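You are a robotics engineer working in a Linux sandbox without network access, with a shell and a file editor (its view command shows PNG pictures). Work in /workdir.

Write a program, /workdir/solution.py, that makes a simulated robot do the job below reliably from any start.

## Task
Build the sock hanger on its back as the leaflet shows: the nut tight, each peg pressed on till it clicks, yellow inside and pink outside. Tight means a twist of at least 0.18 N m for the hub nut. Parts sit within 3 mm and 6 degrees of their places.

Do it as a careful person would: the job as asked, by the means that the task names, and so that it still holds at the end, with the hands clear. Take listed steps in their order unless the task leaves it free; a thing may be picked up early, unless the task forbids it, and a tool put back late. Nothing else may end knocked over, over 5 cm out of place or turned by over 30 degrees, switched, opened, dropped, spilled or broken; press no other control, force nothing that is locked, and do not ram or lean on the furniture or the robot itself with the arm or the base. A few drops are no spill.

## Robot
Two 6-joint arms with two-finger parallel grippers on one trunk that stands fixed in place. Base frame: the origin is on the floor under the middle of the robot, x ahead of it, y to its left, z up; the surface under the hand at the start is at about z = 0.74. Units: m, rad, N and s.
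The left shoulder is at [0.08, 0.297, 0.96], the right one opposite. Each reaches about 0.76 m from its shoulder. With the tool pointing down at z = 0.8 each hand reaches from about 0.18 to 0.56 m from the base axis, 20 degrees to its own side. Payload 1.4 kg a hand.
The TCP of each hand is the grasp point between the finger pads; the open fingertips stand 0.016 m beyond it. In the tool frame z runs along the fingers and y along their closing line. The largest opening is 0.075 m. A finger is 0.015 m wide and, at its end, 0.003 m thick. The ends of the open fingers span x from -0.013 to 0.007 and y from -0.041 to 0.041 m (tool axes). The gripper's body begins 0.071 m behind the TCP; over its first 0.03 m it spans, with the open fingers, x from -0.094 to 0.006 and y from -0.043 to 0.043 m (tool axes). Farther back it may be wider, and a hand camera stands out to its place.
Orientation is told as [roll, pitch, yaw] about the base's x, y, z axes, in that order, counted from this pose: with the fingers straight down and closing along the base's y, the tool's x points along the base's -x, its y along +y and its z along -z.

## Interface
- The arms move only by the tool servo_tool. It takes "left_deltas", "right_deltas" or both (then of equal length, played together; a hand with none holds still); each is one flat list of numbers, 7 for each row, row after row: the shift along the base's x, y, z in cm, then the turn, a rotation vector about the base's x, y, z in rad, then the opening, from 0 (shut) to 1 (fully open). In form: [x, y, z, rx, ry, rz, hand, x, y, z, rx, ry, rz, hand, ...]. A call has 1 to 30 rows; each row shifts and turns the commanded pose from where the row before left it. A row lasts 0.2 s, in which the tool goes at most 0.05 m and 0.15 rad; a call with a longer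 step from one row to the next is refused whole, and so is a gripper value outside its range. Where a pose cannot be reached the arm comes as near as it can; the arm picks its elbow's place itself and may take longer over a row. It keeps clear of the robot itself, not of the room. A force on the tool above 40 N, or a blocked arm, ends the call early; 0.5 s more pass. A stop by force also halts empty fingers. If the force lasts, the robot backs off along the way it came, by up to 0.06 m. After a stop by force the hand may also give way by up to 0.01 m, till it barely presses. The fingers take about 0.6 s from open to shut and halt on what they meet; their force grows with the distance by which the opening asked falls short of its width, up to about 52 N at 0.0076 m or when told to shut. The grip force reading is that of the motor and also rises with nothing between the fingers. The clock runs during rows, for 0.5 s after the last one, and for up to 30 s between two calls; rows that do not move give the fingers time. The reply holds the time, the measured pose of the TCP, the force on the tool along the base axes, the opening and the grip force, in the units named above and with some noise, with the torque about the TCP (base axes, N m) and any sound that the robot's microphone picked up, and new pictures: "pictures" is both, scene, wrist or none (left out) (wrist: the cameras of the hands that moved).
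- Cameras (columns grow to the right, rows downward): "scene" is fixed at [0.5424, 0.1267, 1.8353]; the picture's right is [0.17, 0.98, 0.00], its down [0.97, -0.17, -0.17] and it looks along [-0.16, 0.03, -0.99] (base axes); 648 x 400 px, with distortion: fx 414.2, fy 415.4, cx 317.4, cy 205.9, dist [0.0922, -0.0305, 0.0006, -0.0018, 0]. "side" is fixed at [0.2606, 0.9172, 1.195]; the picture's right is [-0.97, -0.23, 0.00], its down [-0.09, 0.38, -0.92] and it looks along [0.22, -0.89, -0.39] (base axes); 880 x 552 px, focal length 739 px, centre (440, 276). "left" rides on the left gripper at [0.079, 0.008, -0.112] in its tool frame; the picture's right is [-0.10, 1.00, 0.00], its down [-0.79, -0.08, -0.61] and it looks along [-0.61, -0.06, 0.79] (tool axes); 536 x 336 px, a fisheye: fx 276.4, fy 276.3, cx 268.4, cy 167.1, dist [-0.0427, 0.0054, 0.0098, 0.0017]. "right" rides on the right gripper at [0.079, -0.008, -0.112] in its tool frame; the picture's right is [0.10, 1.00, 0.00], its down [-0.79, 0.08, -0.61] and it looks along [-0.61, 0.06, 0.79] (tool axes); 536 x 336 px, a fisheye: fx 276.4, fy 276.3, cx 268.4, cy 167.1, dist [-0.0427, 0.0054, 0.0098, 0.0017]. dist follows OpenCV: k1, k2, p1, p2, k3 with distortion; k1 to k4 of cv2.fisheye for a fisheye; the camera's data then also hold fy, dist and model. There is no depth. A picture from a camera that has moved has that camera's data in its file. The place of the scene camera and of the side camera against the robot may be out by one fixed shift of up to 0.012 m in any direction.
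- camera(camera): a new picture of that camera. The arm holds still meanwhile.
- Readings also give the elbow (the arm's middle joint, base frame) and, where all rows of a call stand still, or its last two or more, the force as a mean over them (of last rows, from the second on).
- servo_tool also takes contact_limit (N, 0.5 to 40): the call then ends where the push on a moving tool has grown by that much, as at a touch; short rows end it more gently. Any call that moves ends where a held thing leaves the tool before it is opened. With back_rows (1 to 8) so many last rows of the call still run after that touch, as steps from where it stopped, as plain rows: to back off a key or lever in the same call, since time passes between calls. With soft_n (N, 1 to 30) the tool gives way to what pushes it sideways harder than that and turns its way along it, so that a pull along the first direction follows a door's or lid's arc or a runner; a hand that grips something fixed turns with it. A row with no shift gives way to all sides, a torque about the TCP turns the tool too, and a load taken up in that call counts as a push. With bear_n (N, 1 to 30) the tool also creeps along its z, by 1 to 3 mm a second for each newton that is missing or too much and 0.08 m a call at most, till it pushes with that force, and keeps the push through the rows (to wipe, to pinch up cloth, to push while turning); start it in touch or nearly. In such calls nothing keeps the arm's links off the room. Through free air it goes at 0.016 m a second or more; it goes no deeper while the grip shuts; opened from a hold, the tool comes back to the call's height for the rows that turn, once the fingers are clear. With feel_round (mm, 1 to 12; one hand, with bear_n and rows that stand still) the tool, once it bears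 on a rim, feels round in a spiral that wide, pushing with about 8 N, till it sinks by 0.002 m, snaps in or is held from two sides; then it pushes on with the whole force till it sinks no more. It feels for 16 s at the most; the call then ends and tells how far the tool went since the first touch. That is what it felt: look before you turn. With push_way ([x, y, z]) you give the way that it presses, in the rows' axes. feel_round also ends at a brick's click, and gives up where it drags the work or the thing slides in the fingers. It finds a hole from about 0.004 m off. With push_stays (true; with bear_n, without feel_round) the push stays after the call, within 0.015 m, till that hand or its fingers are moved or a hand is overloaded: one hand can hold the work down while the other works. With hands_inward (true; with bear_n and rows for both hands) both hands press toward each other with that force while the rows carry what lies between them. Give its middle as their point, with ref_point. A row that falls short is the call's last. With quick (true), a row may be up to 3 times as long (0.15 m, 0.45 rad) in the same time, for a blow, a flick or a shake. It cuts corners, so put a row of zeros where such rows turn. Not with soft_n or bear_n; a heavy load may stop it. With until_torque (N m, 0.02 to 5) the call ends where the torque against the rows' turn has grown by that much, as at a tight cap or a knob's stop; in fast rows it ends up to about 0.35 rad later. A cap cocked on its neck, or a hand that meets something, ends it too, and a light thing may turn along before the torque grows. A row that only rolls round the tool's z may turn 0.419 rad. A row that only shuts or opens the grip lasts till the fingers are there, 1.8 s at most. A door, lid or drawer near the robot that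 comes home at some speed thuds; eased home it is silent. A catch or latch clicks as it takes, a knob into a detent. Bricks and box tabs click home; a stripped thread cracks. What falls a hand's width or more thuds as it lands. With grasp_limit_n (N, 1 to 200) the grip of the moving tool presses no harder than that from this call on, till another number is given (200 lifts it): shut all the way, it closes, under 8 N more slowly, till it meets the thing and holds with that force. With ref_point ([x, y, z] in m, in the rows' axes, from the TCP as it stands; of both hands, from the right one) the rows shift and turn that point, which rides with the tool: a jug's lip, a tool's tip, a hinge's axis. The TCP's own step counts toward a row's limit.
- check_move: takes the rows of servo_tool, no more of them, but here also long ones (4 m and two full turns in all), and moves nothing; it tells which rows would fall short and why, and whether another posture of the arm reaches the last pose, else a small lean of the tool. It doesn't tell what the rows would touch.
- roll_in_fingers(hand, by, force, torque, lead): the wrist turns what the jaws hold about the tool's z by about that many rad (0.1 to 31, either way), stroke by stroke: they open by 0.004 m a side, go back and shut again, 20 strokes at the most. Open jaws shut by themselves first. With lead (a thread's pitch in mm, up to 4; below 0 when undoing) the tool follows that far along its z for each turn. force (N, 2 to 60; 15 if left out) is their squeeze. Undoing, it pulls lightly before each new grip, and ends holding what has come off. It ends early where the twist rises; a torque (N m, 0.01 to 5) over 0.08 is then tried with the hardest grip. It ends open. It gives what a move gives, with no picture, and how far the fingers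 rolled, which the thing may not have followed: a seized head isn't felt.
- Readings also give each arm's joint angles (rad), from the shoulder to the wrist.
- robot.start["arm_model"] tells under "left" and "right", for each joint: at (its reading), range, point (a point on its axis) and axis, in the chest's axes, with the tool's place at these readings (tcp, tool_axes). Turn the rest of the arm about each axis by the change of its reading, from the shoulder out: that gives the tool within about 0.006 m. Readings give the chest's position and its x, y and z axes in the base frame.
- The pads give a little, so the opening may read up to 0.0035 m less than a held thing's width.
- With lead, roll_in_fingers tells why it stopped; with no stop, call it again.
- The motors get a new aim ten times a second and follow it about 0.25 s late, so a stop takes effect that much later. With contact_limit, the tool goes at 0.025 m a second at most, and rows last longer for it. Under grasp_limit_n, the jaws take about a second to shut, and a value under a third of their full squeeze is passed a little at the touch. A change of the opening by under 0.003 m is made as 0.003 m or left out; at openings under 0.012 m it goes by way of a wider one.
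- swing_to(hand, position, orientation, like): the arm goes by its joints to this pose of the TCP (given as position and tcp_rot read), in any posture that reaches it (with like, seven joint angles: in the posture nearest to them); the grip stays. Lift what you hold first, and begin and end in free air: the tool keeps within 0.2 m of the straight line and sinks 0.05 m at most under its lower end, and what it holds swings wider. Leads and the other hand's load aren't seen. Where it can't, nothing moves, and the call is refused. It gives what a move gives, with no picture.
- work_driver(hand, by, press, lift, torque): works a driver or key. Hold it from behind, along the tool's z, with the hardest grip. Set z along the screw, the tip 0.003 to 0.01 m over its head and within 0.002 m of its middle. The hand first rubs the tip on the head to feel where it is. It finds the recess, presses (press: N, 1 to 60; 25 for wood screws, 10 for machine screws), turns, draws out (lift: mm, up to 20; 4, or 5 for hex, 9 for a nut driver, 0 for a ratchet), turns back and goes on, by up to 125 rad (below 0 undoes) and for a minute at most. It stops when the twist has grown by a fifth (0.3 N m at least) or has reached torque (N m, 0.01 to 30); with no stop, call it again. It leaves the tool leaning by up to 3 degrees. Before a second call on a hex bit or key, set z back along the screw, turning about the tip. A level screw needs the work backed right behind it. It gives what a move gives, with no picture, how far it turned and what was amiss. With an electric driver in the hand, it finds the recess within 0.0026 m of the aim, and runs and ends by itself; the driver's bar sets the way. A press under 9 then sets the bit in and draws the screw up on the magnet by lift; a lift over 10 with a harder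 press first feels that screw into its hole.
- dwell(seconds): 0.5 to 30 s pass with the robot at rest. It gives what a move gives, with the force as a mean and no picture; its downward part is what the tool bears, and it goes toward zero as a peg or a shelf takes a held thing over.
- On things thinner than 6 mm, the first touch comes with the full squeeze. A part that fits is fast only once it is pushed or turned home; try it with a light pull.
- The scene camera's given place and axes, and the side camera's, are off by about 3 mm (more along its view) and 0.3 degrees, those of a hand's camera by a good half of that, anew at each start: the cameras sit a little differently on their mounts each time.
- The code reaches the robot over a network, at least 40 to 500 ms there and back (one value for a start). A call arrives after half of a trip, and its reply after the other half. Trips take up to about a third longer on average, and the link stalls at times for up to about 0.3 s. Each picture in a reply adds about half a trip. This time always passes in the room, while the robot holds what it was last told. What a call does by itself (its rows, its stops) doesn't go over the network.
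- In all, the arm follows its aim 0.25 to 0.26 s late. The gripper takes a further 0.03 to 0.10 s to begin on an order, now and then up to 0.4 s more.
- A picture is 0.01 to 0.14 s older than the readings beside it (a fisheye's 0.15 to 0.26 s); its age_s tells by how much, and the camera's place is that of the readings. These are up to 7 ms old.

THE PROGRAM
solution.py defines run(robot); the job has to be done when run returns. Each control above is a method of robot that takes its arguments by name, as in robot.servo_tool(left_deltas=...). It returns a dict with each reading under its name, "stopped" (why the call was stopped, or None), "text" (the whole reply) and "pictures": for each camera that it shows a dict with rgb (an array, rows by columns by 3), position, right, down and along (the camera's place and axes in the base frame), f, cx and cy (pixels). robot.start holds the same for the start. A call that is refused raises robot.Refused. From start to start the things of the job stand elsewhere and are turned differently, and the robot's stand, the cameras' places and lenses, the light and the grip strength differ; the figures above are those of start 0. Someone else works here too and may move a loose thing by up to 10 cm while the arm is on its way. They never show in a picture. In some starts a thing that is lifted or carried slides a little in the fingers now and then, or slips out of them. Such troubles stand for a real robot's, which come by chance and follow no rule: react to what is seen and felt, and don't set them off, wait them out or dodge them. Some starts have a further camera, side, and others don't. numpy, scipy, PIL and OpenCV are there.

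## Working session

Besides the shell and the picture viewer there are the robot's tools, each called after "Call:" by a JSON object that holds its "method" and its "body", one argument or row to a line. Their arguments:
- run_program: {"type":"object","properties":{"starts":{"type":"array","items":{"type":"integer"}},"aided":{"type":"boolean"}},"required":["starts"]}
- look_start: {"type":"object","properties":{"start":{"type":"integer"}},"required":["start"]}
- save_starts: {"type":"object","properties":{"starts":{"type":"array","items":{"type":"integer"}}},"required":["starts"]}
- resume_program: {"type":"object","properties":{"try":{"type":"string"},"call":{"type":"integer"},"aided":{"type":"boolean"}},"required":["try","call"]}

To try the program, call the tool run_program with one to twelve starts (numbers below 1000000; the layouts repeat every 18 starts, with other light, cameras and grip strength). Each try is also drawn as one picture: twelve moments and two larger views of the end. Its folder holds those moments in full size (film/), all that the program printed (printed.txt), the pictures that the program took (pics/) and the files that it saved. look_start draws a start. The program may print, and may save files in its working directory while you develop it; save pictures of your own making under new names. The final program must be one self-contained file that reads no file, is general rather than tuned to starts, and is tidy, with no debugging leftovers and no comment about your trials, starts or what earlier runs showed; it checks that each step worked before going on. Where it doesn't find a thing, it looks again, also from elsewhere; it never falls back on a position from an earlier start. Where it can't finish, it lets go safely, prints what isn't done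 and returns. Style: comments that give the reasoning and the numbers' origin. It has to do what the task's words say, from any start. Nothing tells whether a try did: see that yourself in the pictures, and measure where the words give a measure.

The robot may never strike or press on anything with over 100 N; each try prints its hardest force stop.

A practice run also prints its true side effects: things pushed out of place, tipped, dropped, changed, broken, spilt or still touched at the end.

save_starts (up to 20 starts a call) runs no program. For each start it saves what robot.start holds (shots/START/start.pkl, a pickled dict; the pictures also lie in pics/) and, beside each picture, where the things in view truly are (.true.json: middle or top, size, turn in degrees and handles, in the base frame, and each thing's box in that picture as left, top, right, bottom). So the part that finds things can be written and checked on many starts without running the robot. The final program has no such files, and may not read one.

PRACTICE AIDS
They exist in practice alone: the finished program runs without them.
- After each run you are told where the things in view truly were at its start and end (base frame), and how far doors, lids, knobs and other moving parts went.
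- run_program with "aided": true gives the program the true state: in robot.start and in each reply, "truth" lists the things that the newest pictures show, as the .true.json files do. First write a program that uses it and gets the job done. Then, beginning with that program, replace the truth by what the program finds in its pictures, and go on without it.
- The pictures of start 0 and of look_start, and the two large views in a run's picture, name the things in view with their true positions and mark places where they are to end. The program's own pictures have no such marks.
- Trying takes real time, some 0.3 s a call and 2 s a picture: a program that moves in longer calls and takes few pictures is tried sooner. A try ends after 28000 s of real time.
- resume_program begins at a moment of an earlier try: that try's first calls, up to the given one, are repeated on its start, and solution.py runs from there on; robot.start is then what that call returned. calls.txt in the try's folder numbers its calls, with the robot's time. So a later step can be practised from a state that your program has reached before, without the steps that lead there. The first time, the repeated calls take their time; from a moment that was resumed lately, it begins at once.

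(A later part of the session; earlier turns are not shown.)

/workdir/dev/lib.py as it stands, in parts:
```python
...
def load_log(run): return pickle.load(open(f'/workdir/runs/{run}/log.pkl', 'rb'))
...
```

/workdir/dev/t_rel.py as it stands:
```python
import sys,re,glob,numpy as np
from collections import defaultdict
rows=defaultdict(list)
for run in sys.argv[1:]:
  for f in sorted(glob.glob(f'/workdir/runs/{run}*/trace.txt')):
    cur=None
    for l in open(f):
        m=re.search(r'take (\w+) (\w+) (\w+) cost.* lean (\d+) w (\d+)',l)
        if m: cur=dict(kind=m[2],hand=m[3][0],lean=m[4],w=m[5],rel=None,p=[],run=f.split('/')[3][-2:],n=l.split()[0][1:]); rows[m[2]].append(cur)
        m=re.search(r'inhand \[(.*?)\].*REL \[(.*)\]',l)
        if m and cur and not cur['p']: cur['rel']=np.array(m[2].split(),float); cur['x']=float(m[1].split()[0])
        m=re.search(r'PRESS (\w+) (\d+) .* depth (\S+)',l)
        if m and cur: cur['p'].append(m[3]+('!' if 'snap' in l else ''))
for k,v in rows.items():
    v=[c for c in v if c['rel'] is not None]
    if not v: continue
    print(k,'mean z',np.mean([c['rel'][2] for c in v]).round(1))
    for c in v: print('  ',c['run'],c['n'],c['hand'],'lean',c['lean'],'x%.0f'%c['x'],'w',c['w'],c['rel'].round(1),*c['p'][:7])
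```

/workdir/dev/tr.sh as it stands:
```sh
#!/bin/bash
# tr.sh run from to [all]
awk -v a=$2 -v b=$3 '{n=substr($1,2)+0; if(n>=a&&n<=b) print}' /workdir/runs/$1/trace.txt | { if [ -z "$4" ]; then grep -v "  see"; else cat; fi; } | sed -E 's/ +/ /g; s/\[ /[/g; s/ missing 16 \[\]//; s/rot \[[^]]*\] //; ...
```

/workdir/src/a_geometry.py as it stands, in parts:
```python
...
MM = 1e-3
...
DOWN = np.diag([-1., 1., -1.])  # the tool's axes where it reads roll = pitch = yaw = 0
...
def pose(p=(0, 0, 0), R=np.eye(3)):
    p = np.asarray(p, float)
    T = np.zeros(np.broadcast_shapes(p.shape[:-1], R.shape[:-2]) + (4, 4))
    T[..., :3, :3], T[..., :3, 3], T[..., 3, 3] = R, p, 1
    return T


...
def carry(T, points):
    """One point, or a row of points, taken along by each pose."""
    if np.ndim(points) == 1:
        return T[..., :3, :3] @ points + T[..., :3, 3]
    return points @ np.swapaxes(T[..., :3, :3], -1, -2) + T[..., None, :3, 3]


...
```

View /workdir/v/m1.png

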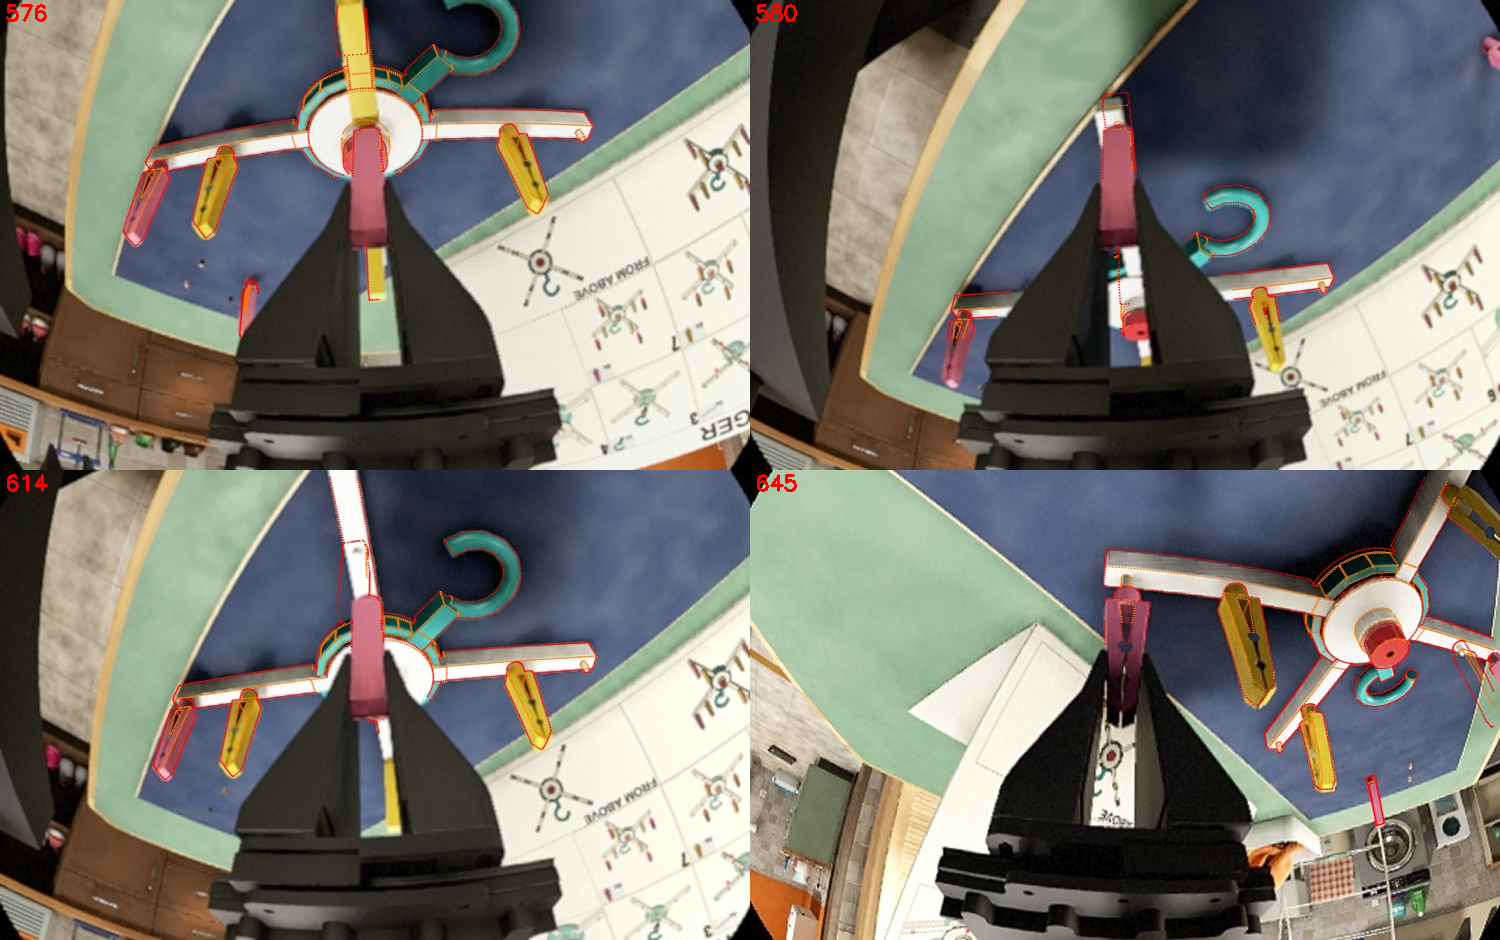

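```bash
cd /workdir/dev; cat lib.py | head -45; python - <<'E'
from lib import *
log=load_log('025_start6')
for i in (728,729,730):
    print(i,log[i][0],{k:v for k,v in log[i][1].items() if 'deltas' not in k}); r=log[i][2]; print(r['text'][:700]); 
ts=log[729][2]['truth']; print([ (t['name'],t['centre']) for t in ts if 'pink' in t['name']]); ts=log[725][2]['truth']; print([ (t['name'],t['centre']) for t in ts if 'pink' in t['name']]); print(ts[0])
E
```

```text
import glob, pickle, json, sys, time
for _f in sorted(glob.glob('/workdir/src/[a-z]_*.py')): exec(compile(open(_f).read(), _f, 'exec'))
exec(compile(open('/workdir/dev/rec.py').read(), 'rec.py', 'exec'))
def unpack(r):
    r = dict(r); r['pictures'] = {k: dict(v, rgb=cv2.imdecode(np.frombuffer(v['rgb'], np.uint8), 1)) for k, v in r['pictures'].items()}; return r
def load_log(run): return pickle.load(open(f'/workdir/runs/{run}/log.pkl', 'rb'))
class Fake:
    def __init__(s, start): s.start = start
def truth_of(st):
    T = {}
    for s in (st % 18, st % 18 + 18):
        for f in glob.glob(f'/workdir/shots/{s}/pics/*.true.json'):
            for t in json.load(open(f))['things']: T[(t['name'], tuple(np.round(t['centre'], 2)))] = t
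    return list(T.values())
def kind_of(t):
    n = t['name']; kind = [k for k in ('nut', 'peg', 'arm', 'hub', 'hook', 'disc') if k in n][0]
    return kind, dict(nut='red', arm='white', disc='white', hub='teal', hook='teal').get(kind) or n.split()[0]
def pose_of(t):
    kind = kind_of(t)[0]; R = turn(Z, (t['yaw'] + (90 if kind == 'hub' else 0)) * DEG)
    return pose([*t['centre'][:2], t['foot_top_z'][0]]) @ R @ pose(-SOLIDS[kind].middle * [1, 1, 0])
def sheet(ims, cols, out='/workdir/v/m1.png'):
    ims = list(ims) + [ims[0] * 0] * (-len(ims) % cols)
    cv2.imwrite(out, np.vstack([np.hstack(ims[i:i + cols]) for i in range(0, len(ims), cols)])[..., ::-1])
class Replay(Rec):
    """Plays back a log; calls must come in the same order (moves may be dropped or added)."""
    def __init__(s, run, at):
        s.all = load_log(run); s.base0 = int(open(f'/workdir/runs/{run}/trace.txt').read(12).split()[0][1:]) if s.all[0][2]['t'] > 0 else 0
        s.k = at - s.base0; s.start = s.last = unpack(s.all[s.k][2]); s.Refused = KeyError
    def n(s): return s.k + s.base0
    def __getattr__(s, name):
        def call(**kw):
            if s.k + 1 >= len(s.all): raise Stop('log over')
            if kw.get('pictures') or name == 'camera':
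                while not s.all[s.k + 1][2]['pictures']: s.k += 1
            elif s.all[s.k + 1][2]['pictures']: return dict(s.last, pictures={})
            s.k += 1; r = unpack(s.all[s.k][2]); s.last = r if 't' in r else s.last
            return r
        return call
def replay(run, snap):
    import os
    robot = Replay(run, int(os.path.basename(snap)[:-4])); obj = restore(robot, snap if snap[0] == '/' else f'/workdir/runs/{snap}')
    os.makedirs('/tmp/rp', exist_ok=True); os.chdir('/tmp/rp'); return robot, obj, instrument(robot)
728 servo_tool {}
t: 1445.9
left_position: [0.2706, 0.5712, 1.0007]
left_tcp_rot: [0.024, 0.003, 0.904]
left_wrist_force: [-0.4, -0.2, 0.3]
left_torque: [0.0, -0.03, 0.0]
left_width: 0.0746
left_gripper_force: 0.1
left_joint angles: [-0.899, 0.471, 0.0, 1.157, 1.515, 1.595, 0.005]
left_elbow: [0.147, 0.41, 1.195]
right_position: [0.511, -0.095, 0.8303]
right_tcp_rot: [0.001, -0.339, 0.904]
right_wrist_force: [-0.9, -1.1, -1.1]
right_torque: [0.02, 0.01, 0.01]
right_width: 0.0127
right_gripper_force: 49.7
right_joint angles: [0.414, 0.845, 0.0, 1.218, 0.778, 1.412, -0.468]
right_elbow: [0.259, -0.2129, 1.135]
right joints allow a turn about the tool's z of: [2.618, -1.571]
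chest position: [0.0, 0.0001, 0.9599]
729 servo_tool {'bear_n': 6, 'push_way': [0, 0, -1], 'feel_round': 4}
t: 1449.2
left_position: [0.2706, 0.5712, 1.0007]
left_tcp_rot: [0.024, 0.003, 0.904]
left_wrist_force: [-0.9, 1.4, -0.3]
left_mean force: [-0.04, 0.01, -0.11]
left_torque: [0.01, -0.02, -0.02]
left_width: 0.0746
left_gripper_force: 0.0
left_joint angles: [-0.899, 0.471, 0.0, 1.157, 1.515, 1.595, 0.005]
left_elbow: [0.147, 0.41, 1.195]
right_position: [0.5104, -0.0954, 0.8192]
right_tcp_rot: [0.003, -0.337, 0.904]
right_wrist_force: [0.5, -0.2, 3.2]
right_mean force: [-0.14, -0.02, 4.95]
right_torque: [-0.02, 0.04, -0.01]
right_width: 0.0127
right_gripper_force: 50.1
right_joint angles: [0.414, 0.855, 0.0, 1.243, 0.744, 1.412, -0.468]
right_elbow: [0.2611, -0.2119, 1.1331]
right joints allow
730 servo_tool {'bear_n': 19, 'push_way': [0, 0, -1]}
t: 1452.4
left_position: [0.2706, 0.5712, 1.0007]
left_tcp_rot: [0.024, 0.003, 0.904]
left_wrist_force: [-0.5, 0.7, -0.7]
left_mean force: [-0.3, -0.07, -0.01]
left_torque: [0.0, 0.0, -0.02]
left_width: 0.0746
left_gripper_force: 0.0
left_joint angles: [-0.899, 0.471, 0.0, 1.157, 1.515, 1.595, 0.005]
left_elbow: [0.147, 0.41, 1.195]
right_position: [0.5099, -0.0947, 0.8157]
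right_tcp_rot: [0.002, -0.34, 0.906]
right_wrist_force: [-1.1, -1.3, 19.9]
right_mean force: [-0.76, -0.83, 18.15]
right_torque: [-0.14, 0.14, 0.05]
right_width: 0.0127
right_gripper_force: 49.8
right_joint angles: [0.414, 0.855, 0.0, 1.258, 0.726, 1.412, -0.468]
right_elbow: [0.2611, -0.2119, 1.1331]
right joints allow a
[('pink hanger peg', [0.43, 0.335, 0.78]), ('pink hanger peg', [0.282, 0.1, 0.797]), ('pink hanger peg', [0.51, -0.094, 0.796]), ('pink hanger peg', [0.304, -0.11, 0.797])]
[('pink hanger peg', [0.43, 0.335, 0.78]), ('pink hanger peg', [0.282, 0.101, 0.797]), ('pink hanger peg', [0.51, -0.094, 0.805]), ('pink hanger peg', [0.304, -0.11, 0.797])]
{'name': 'hanger hub', 'centre': [0.399, 0.006, 0.767], 'size': [0.088, 0.086, 0.039], 'yaw': 4.0, 'tilt': 0, 'foot_top_z': [0.747, 0.786]}
```

```bash
cd /workdir/dev; python - <<'E'
from lib import *
log=load_log('025_start6')
for i in range(643,743):
    n,kw,r=log[i]
    if 'bear_n' in kw or (i+1<len(log) and 'bear_n' in log[i+1][1]):
        ts=r['truth']; p=min([t for t in ts if 'pink' in t['name']],key=lambda t:np.linalg.norm(np.subtract(t['centre'],[.51,-.094,.8])))
        a=min([t for t in ts if 'arm' in t['name']],key=lambda t:np.linalg.norm(np.subtract(t['centre'],[.46,-.05,.75])))
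        T=pose(r['right_position'],Rotation.from_euler('xyz',r['right_tcp_rot']).as_matrix()@DOWN)
        print(i,kw.get('bear_n','-'),'tip',carry(T,np.array([14,0,54.4])*MM)/MM,'F',r.get('right_mean force',r['right_wrist_force']),p['centre'],p['tilt'],a['centre'][:2],a['yaw'],r.get('heard'))
E
```

```text
650 - tip [505.07 -97.19 774.42] F [-4.8, -2.6, 0.6] [0.502, -0.099, 0.808] 2 [0.459, -0.056] -44.0 None
651 6 tip [504.44 -97.41 770.03] F [0.7, -0.01, 6.62] [0.502, -0.1, 0.804] 2 [0.459, -0.056] -44.0 None
652 19 tip [504.74 -97.45 768.04] F [-2.14, -1.25, 18.6] [0.502, -0.099, 0.804] 2 [0.46, -0.056] -43.0 None
656 - tip [505.06 -97.14 774.01] F [-4.1, -1.3, -0.6] [0.502, -0.099, 0.807] 2 [0.46, -0.055] -43.0 None
657 6 tip [504.86 -97.44 770.11] F [1.86, 0.73, 7.0] [0.502, -0.099, 0.804] 2 [0.461, -0.055] -43.0 None
658 19 tip [504.91 -96.95 767.92] F [-2.02, -1.1, 18.64] [0.503, -0.099, 0.804] 2 [0.461, -0.055] -43.0 None
662 - tip [506.02 -95.98 773.1 ] F [-4.2, -1.3, 0.2] [0.504, -0.099, 0.806] 2 [0.462, -0.055] -43.0 None
663 6 tip [505.82 -96.08 770.2 ] F [0.94, 0.11, 6.68] [0.503, -0.099, 0.804] 2 [0.462, -0.055] -42.0 None
664 19 tip [505.95 -96.18 767.82] F [-1.85, -1.16, 18.37] [0.504, -0.098, 0.804] 2 [0.462, -0.055] -42.0 None
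669 - tip [504.37 -97.74 774.01] F [4.2, 1.7, -0.2] [0.501, -0.1, 0.806] 2 [0.462, -0.055] -42.0 None
670 6 tip [505.13 -97.69 770.33] F [0.99, 0.35, 6.63] [0.502, -0.1, 0.804] 2 [0.463, -0.055] -42.0 None
671 19 tip [505.13 -97.64 767.85] F [-1.43, -1.06, 18.64] [0.503, -0.099, 0.804] 2 [0.463, -0.054] -42.0 None
676 - tip [505.31 -97.32 773.11] F [-0.1, -0.4, -0.7] [0.502, -0.099, 0.806] 2 [0.464, -0.054] -41.0 None
677 6 tip [506.79 -96.25 769.45] F [-0.62, -0.3, 7.58] [0.503, -0.098, 0.804] 3 [0.465, -0.053] -41.0 None
678 19 tip [506.7  -96.22 767.46] F [-2.73, -1.31, 18.55] [0.504, -0.098, 0.804] 4 [0.465, -0.053] -40.0 None
689 - tip [514.43 -91.51 773.93] F [0.0, -0.2, -0.5] [0.512, -0.095, 0.807] 2 [0.466, -0.053] -40.0 None
690 6 tip [514.59 -91.19 770.44] F [1.82, 0.37, 6.7] [0.512, -0.094, 0.804] 2 [0.466, -0.053] -40.0 None
691 19 tip [514.91 -91.5  768.26] F [-1.8, -1.11, 18.24] [0.512, -0.094, 0.804] 3 [0.466, -0.053] -40.0 None
699 - tip [513.64 -91.3  773.05] F [-1.0, 0.3, -1.0] [0.511, -0.094, 0.806] 2 [0.466, -0.053] -40.0 None
700 6 tip [514.66 -91.39 770.27] F [0.5, 0.2, 6.23] [0.512, -0.094, 0.804] 2 [0.467, -0.053] -40.0 None
701 19 tip [514.52 -90.72 767.78] F [-0.96, -0.97, 18.59] [0.512, -0.093, 0.804] 3 [0.467, -0.052] -39.0 None
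709 - tip [514.94 -90.1  774.35] F [2.7, 0.9, -0.5] [0.512, -0.093, 0.807] 2 [0.467, -0.052] -39.0 None
710 6 tip [515.43 -89.6  770.28] F [1.61, 0.72, 6.42] [0.512, -0.093, 0.804] 2 [0.468, -0.052] -39.0 None
711 19 tip [515.47 -89.4  767.69] F [-3.1, -1.62, 18.56] [0.513, -0.092, 0.804] 3 [0.468, -0.052] -39.0 None
719 - tip [512.73 -92.09 773.74] F [1.4, 0.7, 0.9] [0.509, -0.094, 0.806] 2 [0.469, -0.052] -39.0 None
720 6 tip [513.22 -92.42 770.26] F [0.87, 0.28, 6.27] [0.51, -0.094, 0.804] 2 [0.469, -0.051] -39.0 None
721 19 tip [513.58 -91.57 767.68] F [-1.52, -1.01, 18.54] [0.511, -0.094, 0.804] 3 [0.469, -0.051] -38.0 None
728 - tip [513.98 -91.13 774.34] F [-0.9, -1.1, -1.1] [0.511, -0.094, 0.807] 2 [0.47, -0.051] -38.0 None
729 6 tip [513.23 -91.55 763.23] F [-0.14, -0.02, 4.95] [0.51, -0.094, 0.796] 2 [0.47, -0.051] -38.0 None
730 19 tip [512.86 -90.74 759.75] F [-0.76, -0.83, 18.15] [0.511, -0.094, 0.796] 2 [0.471, -0.051] -38.0 None
731 26 tip [513.42 -91.12 758.66] F [-4.6, -2.28, 25.56] [0.511, -0.093, 0.796] 3 [0.471, -0.05] -38.0 None
739 - tip [521.47 -85.54 775.33] F [0.6, 0.0, 0.5] [0.518, -0.088, 0.808] 2 [0.471, -0.05] -37.0 None
740 6 tip [521.34 -85.25 768.04] F [-0.85, -0.39, 5.95] [0.519, -0.088, 0.802] 2 [0.472, -0.05] -37.0 None
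741 19 tip [521.73 -85.08 759.76] F [-2.22, -1.38, 17.16] [0.519, -0.087, 0.796] 2 [0.472, -0.05] -37.0 snap
```

```bash
cd /workdir/dev; python t_rel.py 023 024 025 | sed -n '/^peg/,$p'
```

```text
peg mean z -1.2
   t0 406 l lean 9 x7 w 11 [-0.2 -0.6 -2.8] -0.4 0.4 2.1 5.4! 5.6 5.5 8.3
   t0 435 r lean 9 x4 w 11 [1.  0.1 2. ] 2.0 1.6 1.6 1.4 1.5 1.6 4.6
   t0 523 l lean 9 x9 w 11 [ 0.5 -0.2 -2.5] 0.0 5.8!
   t0 546 l lean 9 x6 w 14 [-1.   0.4 -1.5] 0.9 7.9!
   t0 567 r lean 9 x7 w 11 [-0.1 -0.2 -1.3] 1.0 6.7!
   t0 593 r lean 26 x19 w 14 [-0.8  1.3 -0.1] 2.4 8.8!
   t0 615 l lean 0 x3 w 11 [-2.3  0.  -0.9]
   t0 643 r lean 0 x-0 w 14 [ 0.4  1.4 -1.4]
   t0 674 r lean 0 x-2 w 14 [ 0.2 -0.2 -0.2] 7.5 12.8!
   t0 699 l lean 9 x7 w 14 [-0.8 -0.1 -1.1] 1.3 7.5!
   t0 728 l lean 9 x-7 w 14 [ 1.8 -0.2 -0.6]
   t0 749 l lean 0 x2 w 11 [ 0.7  0.4 -1.9]
   t0 778 r lean 17 x14 w 14 [-0.9  1.8  1.3] 4.7 4.7 3.2 9.1!
   t0 818 l lean 0 x0 w 11 [ 0.4 -0.3 -2.7]
   t1 513 r lean 9 x5 w 11 [-0.1 -0.6 -1.7] 1.0 6.5!
   t1 535 l lean 9 x6 w 11 [-1.5 -0.1 -1.6] 0.6 6.7!
   t1 566 r lean 17 x13 w 14 [-0.1  0.6 -1.6] 1.1 7.1!
   t1 590 l lean 34 x26 w 14 [ 0.7 -1.4 -2.4] -1.3 29.0 46.2 -2.3 2.1 11.2 -6.8
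   t3 448 l lean 0 x-0 w 14 [-0.2 -0.1 -1. ] 0.5 6.1!
   t3 470 r lean 0 x1 w 14 [-1.4  1.  -0.8] 1.4 6.9!
   t3 495 l lean 9 x6 w 14 [-1.4  0.5 -2. ] 0.9 6.3!
   t3 518 r lean 9 x6 w 14 [-0.6  0.  -1.7] 1.4 6.6!
   t3 541 l lean 0 x-0 w 11 [ 1.2 -0.2 -0.5]
   t3 586 l lean 9 x8 w 14 [-0.4 -1.4 -3.1] -1.0 4.9!
   t3 606 r lean 9 x7 w 14 [ 0.9 -0.2 -0.6] 1.9 7.8!
   t6 452 r lean 0 x-0 w 14 [ 0.7  1.  -0.2] 1.6 7.2!
   t6 475 l lean 9 x7 w 11 [-1.8  0.6 -0.5] 1.7 7.1!
   t6 500 r lean 9 x7 w 14 [ 0.1  0.7 -0.7] 1.8 7.9!
   t6 523 l lean 17 x13 w 14 [ 0.1  0.4 -1.7] 1.4 6.9!
   t6 544 r lean 0 x0 w 14 [ 0.1  1.  -0.8] 1.7 6.5!
   t6 566 l lean 9 x8 w 11 [-2.1  2.6 -2.6] -2.4 -3.5 0.4 -0.7 0.7 -0.4 9.2
   t6 631 r lean 17 x14 w 14 [-0.6  1.4 -0.2] 0.2 0.4 -0.4 0.1 -0.5 0.1 -0.8
   t6 745 l lean 17 x13 w 14 [-0.1  0.4 -1.2] 1.2 7.2!
arm mean z 0.2
   t0 60 l lean 9 x49 w 13 [ 0.1 -0.1  0.8] 11.2 10.6
   t0 85 l lean 9 x-49 w 13 [-0.6 -0.9 -0.1] 10.2 10.0
   t0 109 l lean 26 x49 w 13 [-2.2 -0.7  0.8] 12.7 12.3
   t0 139 l lean 9 x-50 w 13 [-1.   0.6  0.4] 11.5 10.9
   t1 41 r lean 0 x52 w 13 [-0.2  0.2 -0.3] 10.0 9.3
   t1 65 r lean 17 x49 w 13 [ 0.   0.2 -0.1] 10.6 10.0
   t1 93 r lean 9 x-49 w 13 [-0.9  0.6 -0.4] -1.2 10.9 10.3
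   t1 123 r lean 34 x45 w 13 [ 1.1 -0.1 -0.1] 9.5 10.8
   t3 41 l lean 0 x50 w 13 [-0.4  0.5 -0.2] 10.5 9.9
   t3 65 r lean 0 x50 w 13 [-0.7 -0.9  0.6] 11.0 10.5
   t3 88 l lean 9 x31 w 13 [ 0.6  0.2 -0. ] 10.2 9.8
   t3 109 r lean 9 x33 w 13 [-0.9  0.2  1.6] 12.3 11.7
   t6 41 l lean 0 x48 w 13 [ 0.2 -1.2  0.3]
   t6 60 l lean 9 x50 w 13 [0.7 0.3 0.8] 10.6 10.1
   t6 88 r lean 0 x50 w 13 [0.4 0.1 0.3] 11.4 10.8
   t6 110 l lean 26 x48 w 13 [-0.1 -1.  -0.4] 10.5 10.4
   t6 131 r lean 9 x-47 w 13 [-0.8  0.3  0. ] 10.0 9.7
hook mean z -1.2
   t0 183 r lean 26 x30 w 13 [ 2.   0.3 -2.1] -2.8 11.5 11.1
   t1 153 r lean 17 x30 w 13 [ 2.   0.8 -1.3] -2.3 11.3 10.8
   t3 131 r lean 9 x30 w 13 [-0.2  0.8 -1. ] 9.7 9.5
   t6 153 r lean 17 x31 w 13 [-0.3 -0.2 -0.6] 10.1 9.7
disc mean z -0.9
   t0 219 l lean 26 x2 w 29 [-0.5  0.  -0.8] 23.2 22.3
   t1 180 l lean 26 x3 w 29 [ 1.3  0.1 -1. ] -1.7 23.2 22.8
   t3 160 l lean 9 x0 w 29 [-0.6  0.9 -0.9] 22.4 21.7
   t6 176 l lean 9 x1 w 29 [ 0.3  0.8 -0.7] -1.3 -0.2 21.1 22.9
nut mean z -0.5
   t0 247 l lean 9 x1 w 26 [ 0.1 -0.4 -0.4] -0.9 4.1
   t1 232 l lean 26 x1 w 26 [ 0.7 -0.4 -0.6] -0.9 3.7
   t3 200 l lean 9 x-0 w 26 [ 0.4  0.  -0.7] -1.5 3.9
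   t6 205 l lean 9 x-1 w 26 [-1.4  0.5 -0.3] -0.7 3.8
```

```bash
cd /workdir/dev; n=$(grep -m1 "take yellow" ../runs/025_start3/trace.txt | sed -E 's/^\[([0-9]+).*/\1/'); W=150 bash tr.sh 025_start3 $n 2000 | grep -v "look_at\|PRESS\|inhand" | head -50
```

```text
[448 t914] take yellow peg left cost 0.3 at [314.7 288.52 747.12] yaw 88 tilt 0 lean 0 w 14 to [265.72 88.08 762.86] yaw -40 tilt 0
[470 t949] take yellow peg right cost 0.3 at [315.12 -283.6 747.07] yaw 93 tilt 0 lean 0 w 14 to [273.4 -45.36 762.79] yaw -131 tilt 0
[495 t994] take yellow peg left cost 0.3 at [374.71 348.7 747.03] yaw 90 tilt 0 lean 9 w 14 to [401.69 95.52 763.01] yaw 48 tilt 0
[518 t1034] take yellow peg right cost 0.3 at [375.14 -343.75 747.02] yaw 93 tilt 0 lean 9 w 14 to [407.8 -39.03 762.89] yaw 138 tilt 0
[541 t1073] take pink peg left cost 0.3 at [314.76 348.68 747.05] yaw 87 tilt 1 lean 0 w 11 to [224.97 124.75 762.78] yaw -41 tilt 0
[556 t1101] MISHAP the pink peg is not clearly seen in the fingers
[558 t1104] put_down pink peg [243.56 183.36 747. ] yaw -78 tilt 0
[560 t1107] REGAIN [338.14 24.35 746.78] yaw 2 tilt 0 -> [277.31 -4.88 747. ] yaw 25 tilt 0
[566 t1116] take pink peg right cost 0.3 at [314.8 -343.7 747.02] yaw 90 tilt 0 lean 0 w 11 to [228.75 -148.17 763.15] yaw -108 tilt 0
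[576 t1139] MISHAP the hanger is not clearly seen
[577 t1141] put_down pink peg [301.88 -88.52 747. ] yaw -95 tilt 0
[586 t1155] take pink peg left cost 0.3 at [374.58 287.97 747.14] yaw 89 tilt 0 lean 9 w 14 to [345.65 134.94 763.06] yaw 65 tilt 0
[589 t1166] REGAIN [281.43 -2.01 747. ] yaw 19 tilt 0 -> [281.43 72.91 747. ] yaw 1 tilt 0
[606 t1191] take pink peg right cost 0.3 at [374.77 -283.66 747.08] yaw 91 tilt 0 lean 9 w 14 to [391.6 -30.87 763.03] yaw 137 tilt 0
[627 t1228] take pink peg left cost 20.3 at [241.63 183.75 747.02] yaw -78 tilt 0 lean 0 w 14 to [255.08 163.94 747. ] yaw -45 tilt 0
[636 t1247] put_down pink peg [255.08 163.94 747. ] yaw -45 tilt 0
[645 t1259] take pink peg left cost 20.3 at [254.89 164.59 747. ] yaw -45 tilt 0 lean 0 w 14 to [255.07 163.92 747. ] yaw -45 tilt 0
[655 t1272] put_down pink peg [255.07 163.92 747. ] yaw -45 tilt 0
[663 t1282] take pink peg left cost 20.3 at [256.89 164.3 747. ] yaw -46 tilt 0 lean 0 w 14 to [255.02 163.94 747. ] yaw -45 tilt 0
[672 t1294] put_down pink peg [255.02 163.94 747. ] yaw -45 tilt 0
[681 t1305] take pink peg left cost 20.3 at [255.69 164.09 747. ] yaw -46 tilt 0 lean 0 w 14 to [254.97 163.93 747. ] yaw -45 tilt 0
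[689 t1316] put_down pink peg [254.97 163.93 747. ] yaw -45 tilt 0
[697 t1326] take pink peg left cost 20.3 at [254.19 164.25 747. ] yaw -46 tilt 0 lean 0 w 14 to [254.96 163.96 747. ] yaw -45 tilt 0
[705 t1337] put_down pink peg [254.96 163.96 747. ] yaw -45 tilt 0
[713 t1348] take pink peg left cost 20.3 at [255.84 163.74 747. ] yaw -45 tilt 0 lean 0 w 14 to [254.93 164.01 747. ] yaw -45 tilt 0
[721 t1358] put_down pink peg [254.93 164.01 747. ] yaw -45 tilt 0
[731 t1371] take pink peg left cost 20.3 at [255.65 164.03 747. ] yaw -46 tilt 0 lean 0 w 14 to [254.92 164.03 747. ] yaw -45 tilt 0
[738 t1380] put_down pink peg [254.92 164.03 747. ] yaw -45 tilt 0
[746 t1391] take pink peg left cost 20.3 at [255.96 164.13 747. ] yaw -45 tilt 0 lean 0 w 14 to [254.89 164.05 747. ] yaw -45 tilt 0
[754 t1401] put_down pink peg [254.89 164.05 747. ] yaw -45 tilt 0
[763 t1412] take pink peg left cost 20.3 at [256.99 167.01 747. ] yaw -45 tilt 0 lean 0 w 14 to [254.76 163.96 747. ] yaw -45 tilt 0
[770 t1422] put_down pink peg [254.76 163.96 747. ] yaw -45 tilt 0
[779 t1434] take pink peg left cost 20.3 at [253.48 163.96 747. ] yaw -46 tilt 0 lean 0 w 14 to [254.74 163.95 747. ] yaw -45 tilt 0
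[791 t1448] put_down pink peg [254.74 163.95 747. ] yaw -45 tilt 0
[799 t1459] take pink peg left cost 20.3 at [255.37 164.34 747. ] yaw -45 tilt 0 lean 0 w 14 to [254.74 163.95 747. ] yaw -45 tilt 0
[807 t1469] put_down pink peg [254.74 163.95 747. ] yaw -45 tilt 0
[815 t1480] take pink peg left cost 20.3 at [253.99 164.3 747. ] yaw -45 tilt 0 lean 0 w 14 to [254.73 163.94 747. ] yaw -45 tilt 0
[823 t1491] put_down pink peg [254.73 163.94 747. ] yaw -45 tilt 0
[831 t1501] take pink peg left cost 20.3 at [254.98 164.25 747. ] yaw -45 tilt 0 lean 0 w 14 to [254.7 163.96 747. ] yaw -45 tilt 0
[839 t1512] put_down pink peg [254.7 163.96 747. ] yaw -45 tilt 0
[848 t1523] take pink peg left cost 20.3 at [254.61 163.84 747. ] yaw -45 tilt 0 lean 0 w 14 to [254.71 163.99 747. ] yaw -45 tilt 0
[856 t1534] put_down pink peg [254.71 163.99 747. ] yaw -45 tilt 0
[864 t1545] take pink peg left cost 20.3 at [253.98 164.83 747. ] yaw -46 tilt 0 lean 0 w 14 to [254.69 163.98 747. ] yaw -45 tilt 0
[871 t1554] put_down pink peg [254.69 163.98 747. ] yaw -45 tilt 0
[880 t1566] take pink peg left cost 20.3 at [255.49 164.31 747. ] yaw -46 tilt 0 lean 0 w 14 to [254.68 164.01 747. ] yaw -45 tilt 0
[888 t1577] put_down pink peg [254.68 164.01 747. ] yaw -45 tilt 0
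[896 t1587] take pink peg left cost 20.3 at [255.06 163.43 747. ] yaw -45 tilt 0 lean 0 w 14 to [254.66 164. 747. ] yaw -45 tilt 0
[904 t1598] put_down pink peg [254.66 164. 747. ] yaw -45 tilt 0
[913 t1609] take pink peg left cost 20.3 at [255.2 163.48 747. ] yaw -44 tilt 0 lean 0 w 14 to [254.63 164.02 747. ] yaw -45 tilt 0
[923 t1622] put_down pink peg [254.63 164.02 747. ] yaw -45 tilt 0
```

```bash
cd /workdir/dev; cat t_arms.py; for s in 0 1 3 6; do echo start $s; python t_arms.py 025_start$s | cut -c1-150 | tail -22; done
```

```text
import pickle, sys, numpy as np
for run in sys.argv[1:]:
    log = pickle.load(open(f'/workdir/runs/{run}/log.pkl','rb')); last=None
    for i,(n,kw,r) in enumerate(log):
        if not r['pictures']: continue
        ts = r.get('truth', []); ts = ts['things'] if isinstance(ts, dict) else ts
        hub=[t for t in ts if t['name']=='hanger hub']
        if not hub: continue
        h=hub[0]; out={}
        for t in ts:
            if t['name'] in('hanger arm','hanger hook'):
                d=np.array(t['centre'])-h['centre']
                if np.hypot(*d[:2])<0.1:
                    a=(t['yaw']-h['yaw']-90)%360; s=round(a/45)*45; out[s%360]=round(a-s)
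        line=(h['centre'],h['yaw'],sorted(out.items()))
        if line!=last: print(run[:3],i,*line)
        last=line
print(hub, [t for t in ts if t['name']=='hanger arm'][0])
start 0
025 419 [0.442, 0.042, 0.767] -90.0 [(0, 1), (45, 1), (135, 3), (225, 3), (315, 3)]
025 429 [0.443, 0.043, 0.767] -89.0 [(0, 1), (45, 1), (135, 3), (225, 3), (315, 2)]
025 436 [0.443, 0.043, 0.767] -91.0 [(0, 1), (45, 2), (135, 3), (225, 3), (315, 3)]
025 446 [0.443, 0.044, 0.767] -92.0 [(0, 1), (45, 1), (135, 3), (225, 3), (315, 3)]
025 455 [0.443, 0.044, 0.767] -92.0 [(0, 0), (45, 1), (135, 2), (225, 3), (315, 2)]
025 469 [0.44, 0.044, 0.767] -92.0 [(0, 1), (45, 1), (135, 3), (225, 3), (315, 2)]
025 481 [0.439, 0.044, 0.767] -91.0 [(0, 1), (45, 1), (135, 2), (225, 2), (315, 2)]
025 493 [0.439, 0.045, 0.767] -91.0 [(0, 2), (45, 2), (135, 3), (225, 3), (315, 3)]
025 501 [0.439, 0.045, 0.767] -92.0 [(0, 2), (45, 2), (135, 3), (225, 3), (315, 3)]
025 512 [0.436, 0.045, 0.767] -91.0 [(0, 2), (45, 1), (135, 3), (225, 3), (315, 2)]
025 521 [0.436, 0.045, 0.767] -92.0 [(0, 3), (45, 2), (135, 3), (225, 3), (315, 3)]
025 615 [0.437, 0.046, 0.767] -92.0 [(0, 2), (45, 2), (135, 3), (225, 3), (315, 3)]
025 633 [0.385, 0.094, 0.767] -92.0 [(0, 2), (45, 2), (135, 3), (225, 3), (315, 3)]
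025 699 [0.385, 0.095, 0.767] -91.0 [(0, 1), (45, 1), (135, 2), (225, 2), (315, 2)]
025 728 [0.385, 0.095, 0.767] -91.0 [(0, 2), (45, 1), (135, 3), (225, 3), (315, 3)]
025 767 [0.327, 0.136, 0.767] -96.0 [(0, 2), (45, 1), (135, 3), (225, 3), (315, 2)]
025 770 [0.329, 0.136, 0.767] -96.0 [(0, 2), (45, 1), (135, 3), (225, 3), (315, 2)]
025 818 [0.329, 0.136, 0.767] -95.0 [(0, 1), (45, 1), (135, 3), (225, 3), (315, 3)]
025 836 [0.282, 0.181, 0.763] -94.0 [(0, 1), (45, 1), (135, 2), (225, 2), (315, 2)]
025 840 [0.282, 0.181, 0.763] -94.0 [(0, 1), (45, 1), (135, 2), (225, 3), (315, 2)]
025 850 [0.282, 0.18, 0.763] -92.0 [(0, 1), (45, 1), (135, 2), (225, 2), (315, 2)]
[{'name': 'hanger hub', 'centre': [0.282, 0.18, 0.763], 'size': [0.088, 0.086, 0.039], 'yaw': -92.0, 'tilt': 5, 'foot_top_z': [0.739, 0.786]}] {'name'
start 1
025 332 [0.452, -0.077, 0.766] -92.0 [(0, 1), (45, 3), (135, 3), (225, 2), (315, 0)]
025 344 [0.452, -0.076, 0.766] -92.0 [(0, 0), (45, 3), (135, 3), (225, 2), (315, 0)]
025 356 [0.452, -0.076, 0.766] -92.0 [(0, 0), (45, 3), (135, 3), (225, 3), (315, -1)]
025 370 [0.453, -0.074, 0.766] -92.0 [(0, -1), (45, 3), (135, 3), (225, 3), (315, -1)]
025 380 [0.453, -0.074, 0.766] -92.0 [(0, -1), (45, 2), (135, 3), (225, 3), (315, -2)]
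025 390 [0.454, -0.072, 0.767] -94.0 [(0, -1), (45, 2), (135, 3), (225, 3), (315, -2)]
025 400 [0.455, -0.073, 0.767] -93.0 [(0, -1), (45, 2), (135, 3), (225, 2), (315, -2)]
025 410 [0.455, -0.074, 0.767] -93.0 [(0, 0), (45, 3), (135, 4), (225, 3), (315, -1)]
025 424 [0.455, -0.074, 0.767] -94.0 [(0, -1), (45, 3), (135, 3), (225, 3), (315, -1)]
025 432 [0.455, -0.074, 0.767] -95.0 [(0, -1), (45, 3), (135, 1), (225, 3), (315, -1)]
025 442 [0.455, -0.074, 0.767] -95.0 [(0, -1), (45, 3), (135, 1), (225, 1), (315, -1)]
025 455 [0.456, -0.072, 0.767] -96.0 [(0, 0), (45, 3), (135, 2), (225, 2), (315, -2)]
025 466 [0.458, -0.073, 0.767] -92.0 [(0, 0), (45, 3), (135, 2), (225, 2), (315, -2)]
025 477 [0.458, -0.073, 0.767] -92.0 [(0, 0), (45, 3), (135, 2), (225, 2), (315, -1)]
025 485 [0.458, -0.073, 0.767] -93.0 [(0, 0), (45, 3), (135, 2), (225, 2), (315, -1)]
025 495 [0.458, -0.072, 0.767] -93.0 [(0, -1), (45, 3), (135, 2), (225, 1), (315, -1)]
025 505 [0.459, -0.071, 0.767] -93.0 [(0, 0), (45, 3), (135, 2), (225, 1), (315, -1)]
025 513 [0.459, -0.071, 0.767] -92.0 [(0, 0), (45, 3), (135, 2), (225, 1), (315, -2)]
025 563 [0.459, -0.071, 0.767] -93.0 [(0, 1), (45, 3), (135, 3), (225, 2), (315, -1)]
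025 590 [0.459, -0.071, 0.767] -93.0 [(0, 0), (45, 3), (135, 3), (225, 2), (315, -1)]
025 681 [0.43, -0.089, 0.767] -58.0 [(0, -1), (45, 3), (135, 2), (225, 1), (315, -1)]
[{'name': 'hanger hub', 'centre': [0.43, -0.089, 0.767], 'size': [0.088, 0.086, 0.039], 'yaw': -58.0, 'tilt': 0, 'foot_top_z': [0.747, 0.786]}] {'name
start 3
025 307 [0.346, 0.021, 0.766] -92.0 [(0, 3), (45, 2), (135, 3), (225, 3), (315, 2)]
025 316 [0.347, 0.021, 0.766] -92.0 [(0, 2), (45, 3), (135, 3), (225, 3), (315, 2)]
025 326 [0.346, 0.021, 0.766] -92.0 [(0, 2), (45, 2), (135, 2), (225, 2), (315, 2)]
025 335 [0.346, 0.023, 0.767] -94.0 [(0, 3), (45, 3), (135, 3), (225, 3), (315, 2)]
025 343 [0.346, 0.022, 0.767] -93.0 [(0, 4), (45, 3), (135, 3), (225, 3), (315, 3)]
025 354 [0.346, 0.021, 0.767] -93.0 [(0, 3), (45, 2), (135, 2), (225, 2), (315, 2)]
025 361 [0.346, 0.022, 0.767] -94.0 [(0, 3), (45, 3), (135, 3), (225, 2), (315, 3)]
025 371 [0.346, 0.022, 0.767] -94.0 [(0, 3), (45, 1), (135, 3), (225, 2), (315, 3)]
025 381 [0.346, 0.022, 0.767] -94.0 [(0, 3), (45, 1), (135, 1), (225, 2), (315, 3)]
025 391 [0.346, 0.022, 0.767] -94.0 [(0, 3), (45, 1), (135, 1), (225, 2), (315, 1)]
025 401 [0.346, 0.022, 0.767] -94.0 [(0, 1), (45, 1), (135, 1), (225, 1), (315, 1)]
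025 412 [0.344, 0.023, 0.767] -94.0 [(0, 3), (45, 1), (135, 2), (225, 2), (315, 2)]
025 421 [0.344, 0.022, 0.767] -92.0 [(0, 2), (45, 1), (135, 2), (225, 2), (315, 1)]
025 431 [0.345, 0.022, 0.767] -92.0 [(0, 2), (45, 1), (135, 2), (225, 2), (315, 2)]
025 440 [0.342, 0.024, 0.767] -91.0 [(0, 3), (45, 1), (135, 2), (225, 2), (315, 2)]
025 448 [0.342, 0.022, 0.767] -88.0 [(0, 3), (45, 1), (135, 2), (225, 2), (315, 2)]
025 470 [0.343, 0.023, 0.767] -88.0 [(0, 3), (45, 1), (135, 2), (225, 2), (315, 1)]
025 541 [0.343, 0.022, 0.767] -88.0 [(0, 3), (45, 1), (135, 2), (225, 2), (315, 1)]
025 556 [0.292, 0.067, 0.767] -89.0 [(0, 3), (45, 1), (135, 2), (225, 2), (315, 1)]
025 560 [0.288, 0.07, 0.767] -89.0 [(0, 3), (45, 1), (135, 2), (225, 2), (315, 1)]
025 606 [0.288, 0.071, 0.767] -90.0 [(0, 3), (45, 1), (135, 3), (225, 2), (315, 2)]
[{'name': 'hanger hub', 'centre': [0.288, 0.071, 0.767], 'size': [0.088, 0.086, 0.039], 'yaw': -90.0, 'tilt': 0, 'foot_top_z': [0.747, 0.786]}] {'name
start 6
025 349 [0.397, 0.011, 0.767] -2.0 [(0, 2), (45, 2), (135, 3), (225, 2), (315, 1)]
025 357 [0.396, 0.01, 0.767] -1.0 [(0, 2), (45, 2), (135, 3), (225, 2), (315, 1)]
025 368 [0.397, 0.011, 0.767] 0.0 [(0, 1), (45, 2), (135, 3), (225, 2), (315, 1)]
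025 375 [0.397, 0.011, 0.767] -1.0 [(0, 1), (45, 2), (135, 3), (225, 1), (315, 1)]
025 385 [0.396, 0.01, 0.767] -3.0 [(0, 2), (45, 2), (135, 3), (225, 2), (315, 1)]
025 396 [0.396, 0.011, 0.767] -3.0 [(0, 1), (45, 2), (135, 3), (225, 1), (315, 1)]
025 407 [0.394, 0.011, 0.767] -4.0 [(0, 3), (45, 2), (135, 3), (225, 2), (315, 1)]
025 416 [0.393, 0.009, 0.767] -1.0 [(0, 3), (45, 2), (135, 3), (225, 2), (315, 1)]
025 427 [0.393, 0.01, 0.767] 0.0 [(0, 2), (45, 2), (135, 3), (225, 1), (315, 1)]
025 434 [0.393, 0.01, 0.767] -1.0 [(0, 2), (45, 2), (135, 2), (225, 1), (315, 0)]
025 444 [0.393, 0.008, 0.767] -2.0 [(0, 3), (45, 2), (135, 3), (225, 2), (315, 1)]
025 452 [0.393, 0.008, 0.767] -1.0 [(0, 3), (45, 2), (135, 3), (225, 2), (315, 1)]
025 566 [0.393, 0.009, 0.767] -1.0 [(0, 3), (45, 2), (135, 2), (225, 1), (315, 0)]
025 576 [0.393, 0.009, 0.767] -2.0 [(0, 4), (45, 3), (135, 3), (225, 2), (315, 1)]
025 580 [0.393, 0.009, 0.767] -2.0 [(0, 3), (45, 3), (135, 3), (225, 2), (315, 1)]
025 614 [0.393, 0.008, 0.767] -1.0 [(0, 3), (45, 3), (135, 3), (225, 2), (315, 1)]
025 631 [0.394, 0.008, 0.767] 0.0 [(0, 3), (45, 2), (135, 2), (225, 1), (315, 0)]
025 682 [0.397, 0.007, 0.767] 2.0 [(0, 3), (45, 3), (135, 3), (225, 3), (315, 1)]
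025 735 [0.4, 0.006, 0.767] 5.0 [(0, 3), (45, 2), (135, 1), (225, 3), (315, 0)]
025 745 [0.4, 0.006, 0.767] 5.0 [(0, 3), (45, 3), (135, 2), (225, 3), (315, 0)]
025 765 [0.4, 0.007, 0.767] 5.0 [(0, 3), (45, 2), (135, 1), (225, 3), (315, 0)]
[{'name': 'hanger hub', 'centre': [0.4, 0.007, 0.767], 'size': [0.088, 0.086, 0.039], 'yaw': 5.0, 'tilt': 0, 'foot_top_z': [0.747, 0.786]}] {'name': '
```

```bash
cd /workdir/dev; W=170 bash tr.sh 025_start0 370 522 | grep "stroke\|straighten"; python - <<'E'
from lib import *
log=load_log('025_start0'); last=None
for i in range(385,522):
    n,kw,r=log[i]
    if 'until_torque' in kw or (r.get('left_width',1)<0.02 or r.get('right_width',1)<0.02) :
        ts=r['truth']; nut=[t for t in ts if 'nut' in t['name']]; hub=[t for t in ts if 'hub' in t['name']]
        if not nut or not hub: continue
        arms=[t['yaw'] for t in ts if t['name'] in('hanger arm','hanger hook')]
        print(i,kw.get('until_torque'),'nut',nut[0]['yaw'],nut[0]['foot_top_z'],'hub',hub[0]['yaw'],hub[0]['centre'][:2],arms,(r['stopped'] or '')[20:60])
E
```

```text
[376 t631] stroke left 3.5 lean 0 False None z 0.7 [2.32 2.26 -0.21 0. -0.09] [3.4, 1.5, 2.9, 2.6, 0.4]
[389 t655] stroke left 3.5 lean 0 False None z 0.1 [1.33 3.21 -0.62 0. -0.09] [3.4, 1.8, 3.0, 2.9, 0.6]
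[398 t678] stroke left 3.5 lean 0 False None z 0.0 [1.99 2.62 -0.48 0. -0.09] [3.7, 2.1, 3.3, 3.2, 0.9]
[408 t697] stroke left 3.5 lean 0 False 0.8037859747393457 z 0.0 [1.26 1.91 -0.48 0. -0.09] [3.6, 2.0, 3.5, 3.2, 1.1]
[417 t709] stroke left 3.5 lean 0 False 0.08207544690982971 z 0.0 [1.08 0.37 -0.48 0. -0.1 ] [3.7, 2.0, 3.7, 3.3, 1.6]
[427 t730] stroke left 3.5 lean 0 True None z 0.2 [2.99 2.67 -0.71 0. -0.1 ] [4.0, 1.6, 4.0, 3.4, 1.6]
[436 t741] straighten white arm 4.0 -> 0.8
[446 t760] straighten white arm 3.9 -> 1.5
[455 t772] straighten white arm 1.3 -> 0.6
[467 t801] stroke left 3.5 lean 0 False 2.232738602539651 z 0.2 [0.01 2.9 -0.64 0. -0.11] [1.5, -0.1, 1.9, 1.3, -0.8]
[479 t818] stroke left 3.5 lean 0 False 0.17850240930977979 z 0.2 [0.85 2.28 -0.65 0. -0.11] [2.5, 0.8, 2.7, 2.2, 0.7]
[491 t840] stroke left 3.5 lean 0 True None z 0.2 [2.69 2.88 -0.62 0. -0.11] [2.5, 0.6, 2.6, 2.2, 0.9]
[501 t853] straighten white arm 2.5 -> 0.6
[510 t873] stroke left 3.5 lean 0 False 2.2215143651498144 z 0.0 [-0.27 2.27 -0.45 0. -0.12] [1.3, -0.2, 1.8, 1.3, -0.1]
[519 t888] stroke left 3.5 lean 0 False 0.20662089649613158 z 0.1 [1.78 1.85 -0.58 0. -0.12] [2.9, 1.2, 3.1, 2.7, 1.9]
387 0.37 nut 20.0 [0.776, 0.79] hub -93.0 [0.444, 0.044] [135.0, 44.0, -135.0, -45.0, -3.0] 
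396 0.37 nut -161.0 [0.776, 0.79] hub -94.0 [0.444, 0.044] [134.0, 42.0, -136.0, -47.0, -4.0] 
406 0.37 nut 172.0 [0.776, 0.79] hub -93.0 [0.443, 0.044] [135.0, 43.0, -135.0, -46.0, -2.0] ft hand): the torque grew by the amount 
415 0.37 nut 168.0 [0.776, 0.79] hub -90.0 [0.442, 0.042] [138.0, 46.0, -132.0, -42.0, 1.0] ft hand): the torque grew by the amount 
425 1 nut -66.0 [0.776, 0.79] hub -89.0 [0.443, 0.043] [139.0, 47.0, -131.0, -42.0, 2.0] 
432 None nut -67.0 [0.776, 0.79] hub -91.0 [0.443, 0.043] [137.0, 46.0, -133.0, -43.0, 0.0] 
442 None nut -69.0 [0.776, 0.79] hub -92.0 [0.443, 0.044] [136.0, 44.0, -134.0, -44.0, -1.0] 
451 None nut -69.0 [0.776, 0.79] hub -92.0 [0.443, 0.044] [135.0, 44.0, -134.0, -45.0, -2.0] 
465 0.37 nut 180.0 [0.776, 0.79] hub -92.0 [0.44, 0.044] [136.0, 44.0, -134.0, -45.0, -1.0] eft hand): the torque grew by the amount
477 0.37 nut 167.0 [0.776, 0.79] hub -92.0 [0.439, 0.044] [136.0, 45.0, -134.0, -44.0, 0.0] ft hand): the torque grew by the amount 
489 1 nut -66.0 [0.776, 0.79] hub -91.0 [0.439, 0.045] [137.0, 46.0, -133.0, -43.0, 1.0] 
497 None nut -67.0 [0.776, 0.79] hub -92.0 [0.439, 0.045] [136.0, 45.0, -134.0, -44.0, 0.0] 
508 0.37 nut -179.0 [0.776, 0.79] hub -91.0 [0.436, 0.045] [137.0, 45.0, -133.0, -44.0, 1.0] eft hand): the torque grew by the amount
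517 0.37 nut 166.0 [0.776, 0.79] hub -92.0 [0.436, 0.045] [136.0, 45.0, -134.0, -44.0, 1.0] ft hand): the torque grew by the amount 
```

```bash
cd /workdir/runs/025_start6; python -c "
import cv2; im=cv2.imread('film.png'); print(im.shape); h=im.shape[0]; cv2.imwrite('/workdir/v/m1.png', im[int(h*0.55):])"; cat printed.txt | tail -5; ls pics | tail -4
```

```text
(1000, 1280, 3)
Trying again, since the hanger is not clearly seen.
The sock hanger is built.
821_left.json
821_left.png
828_left.json
828_left.png
```

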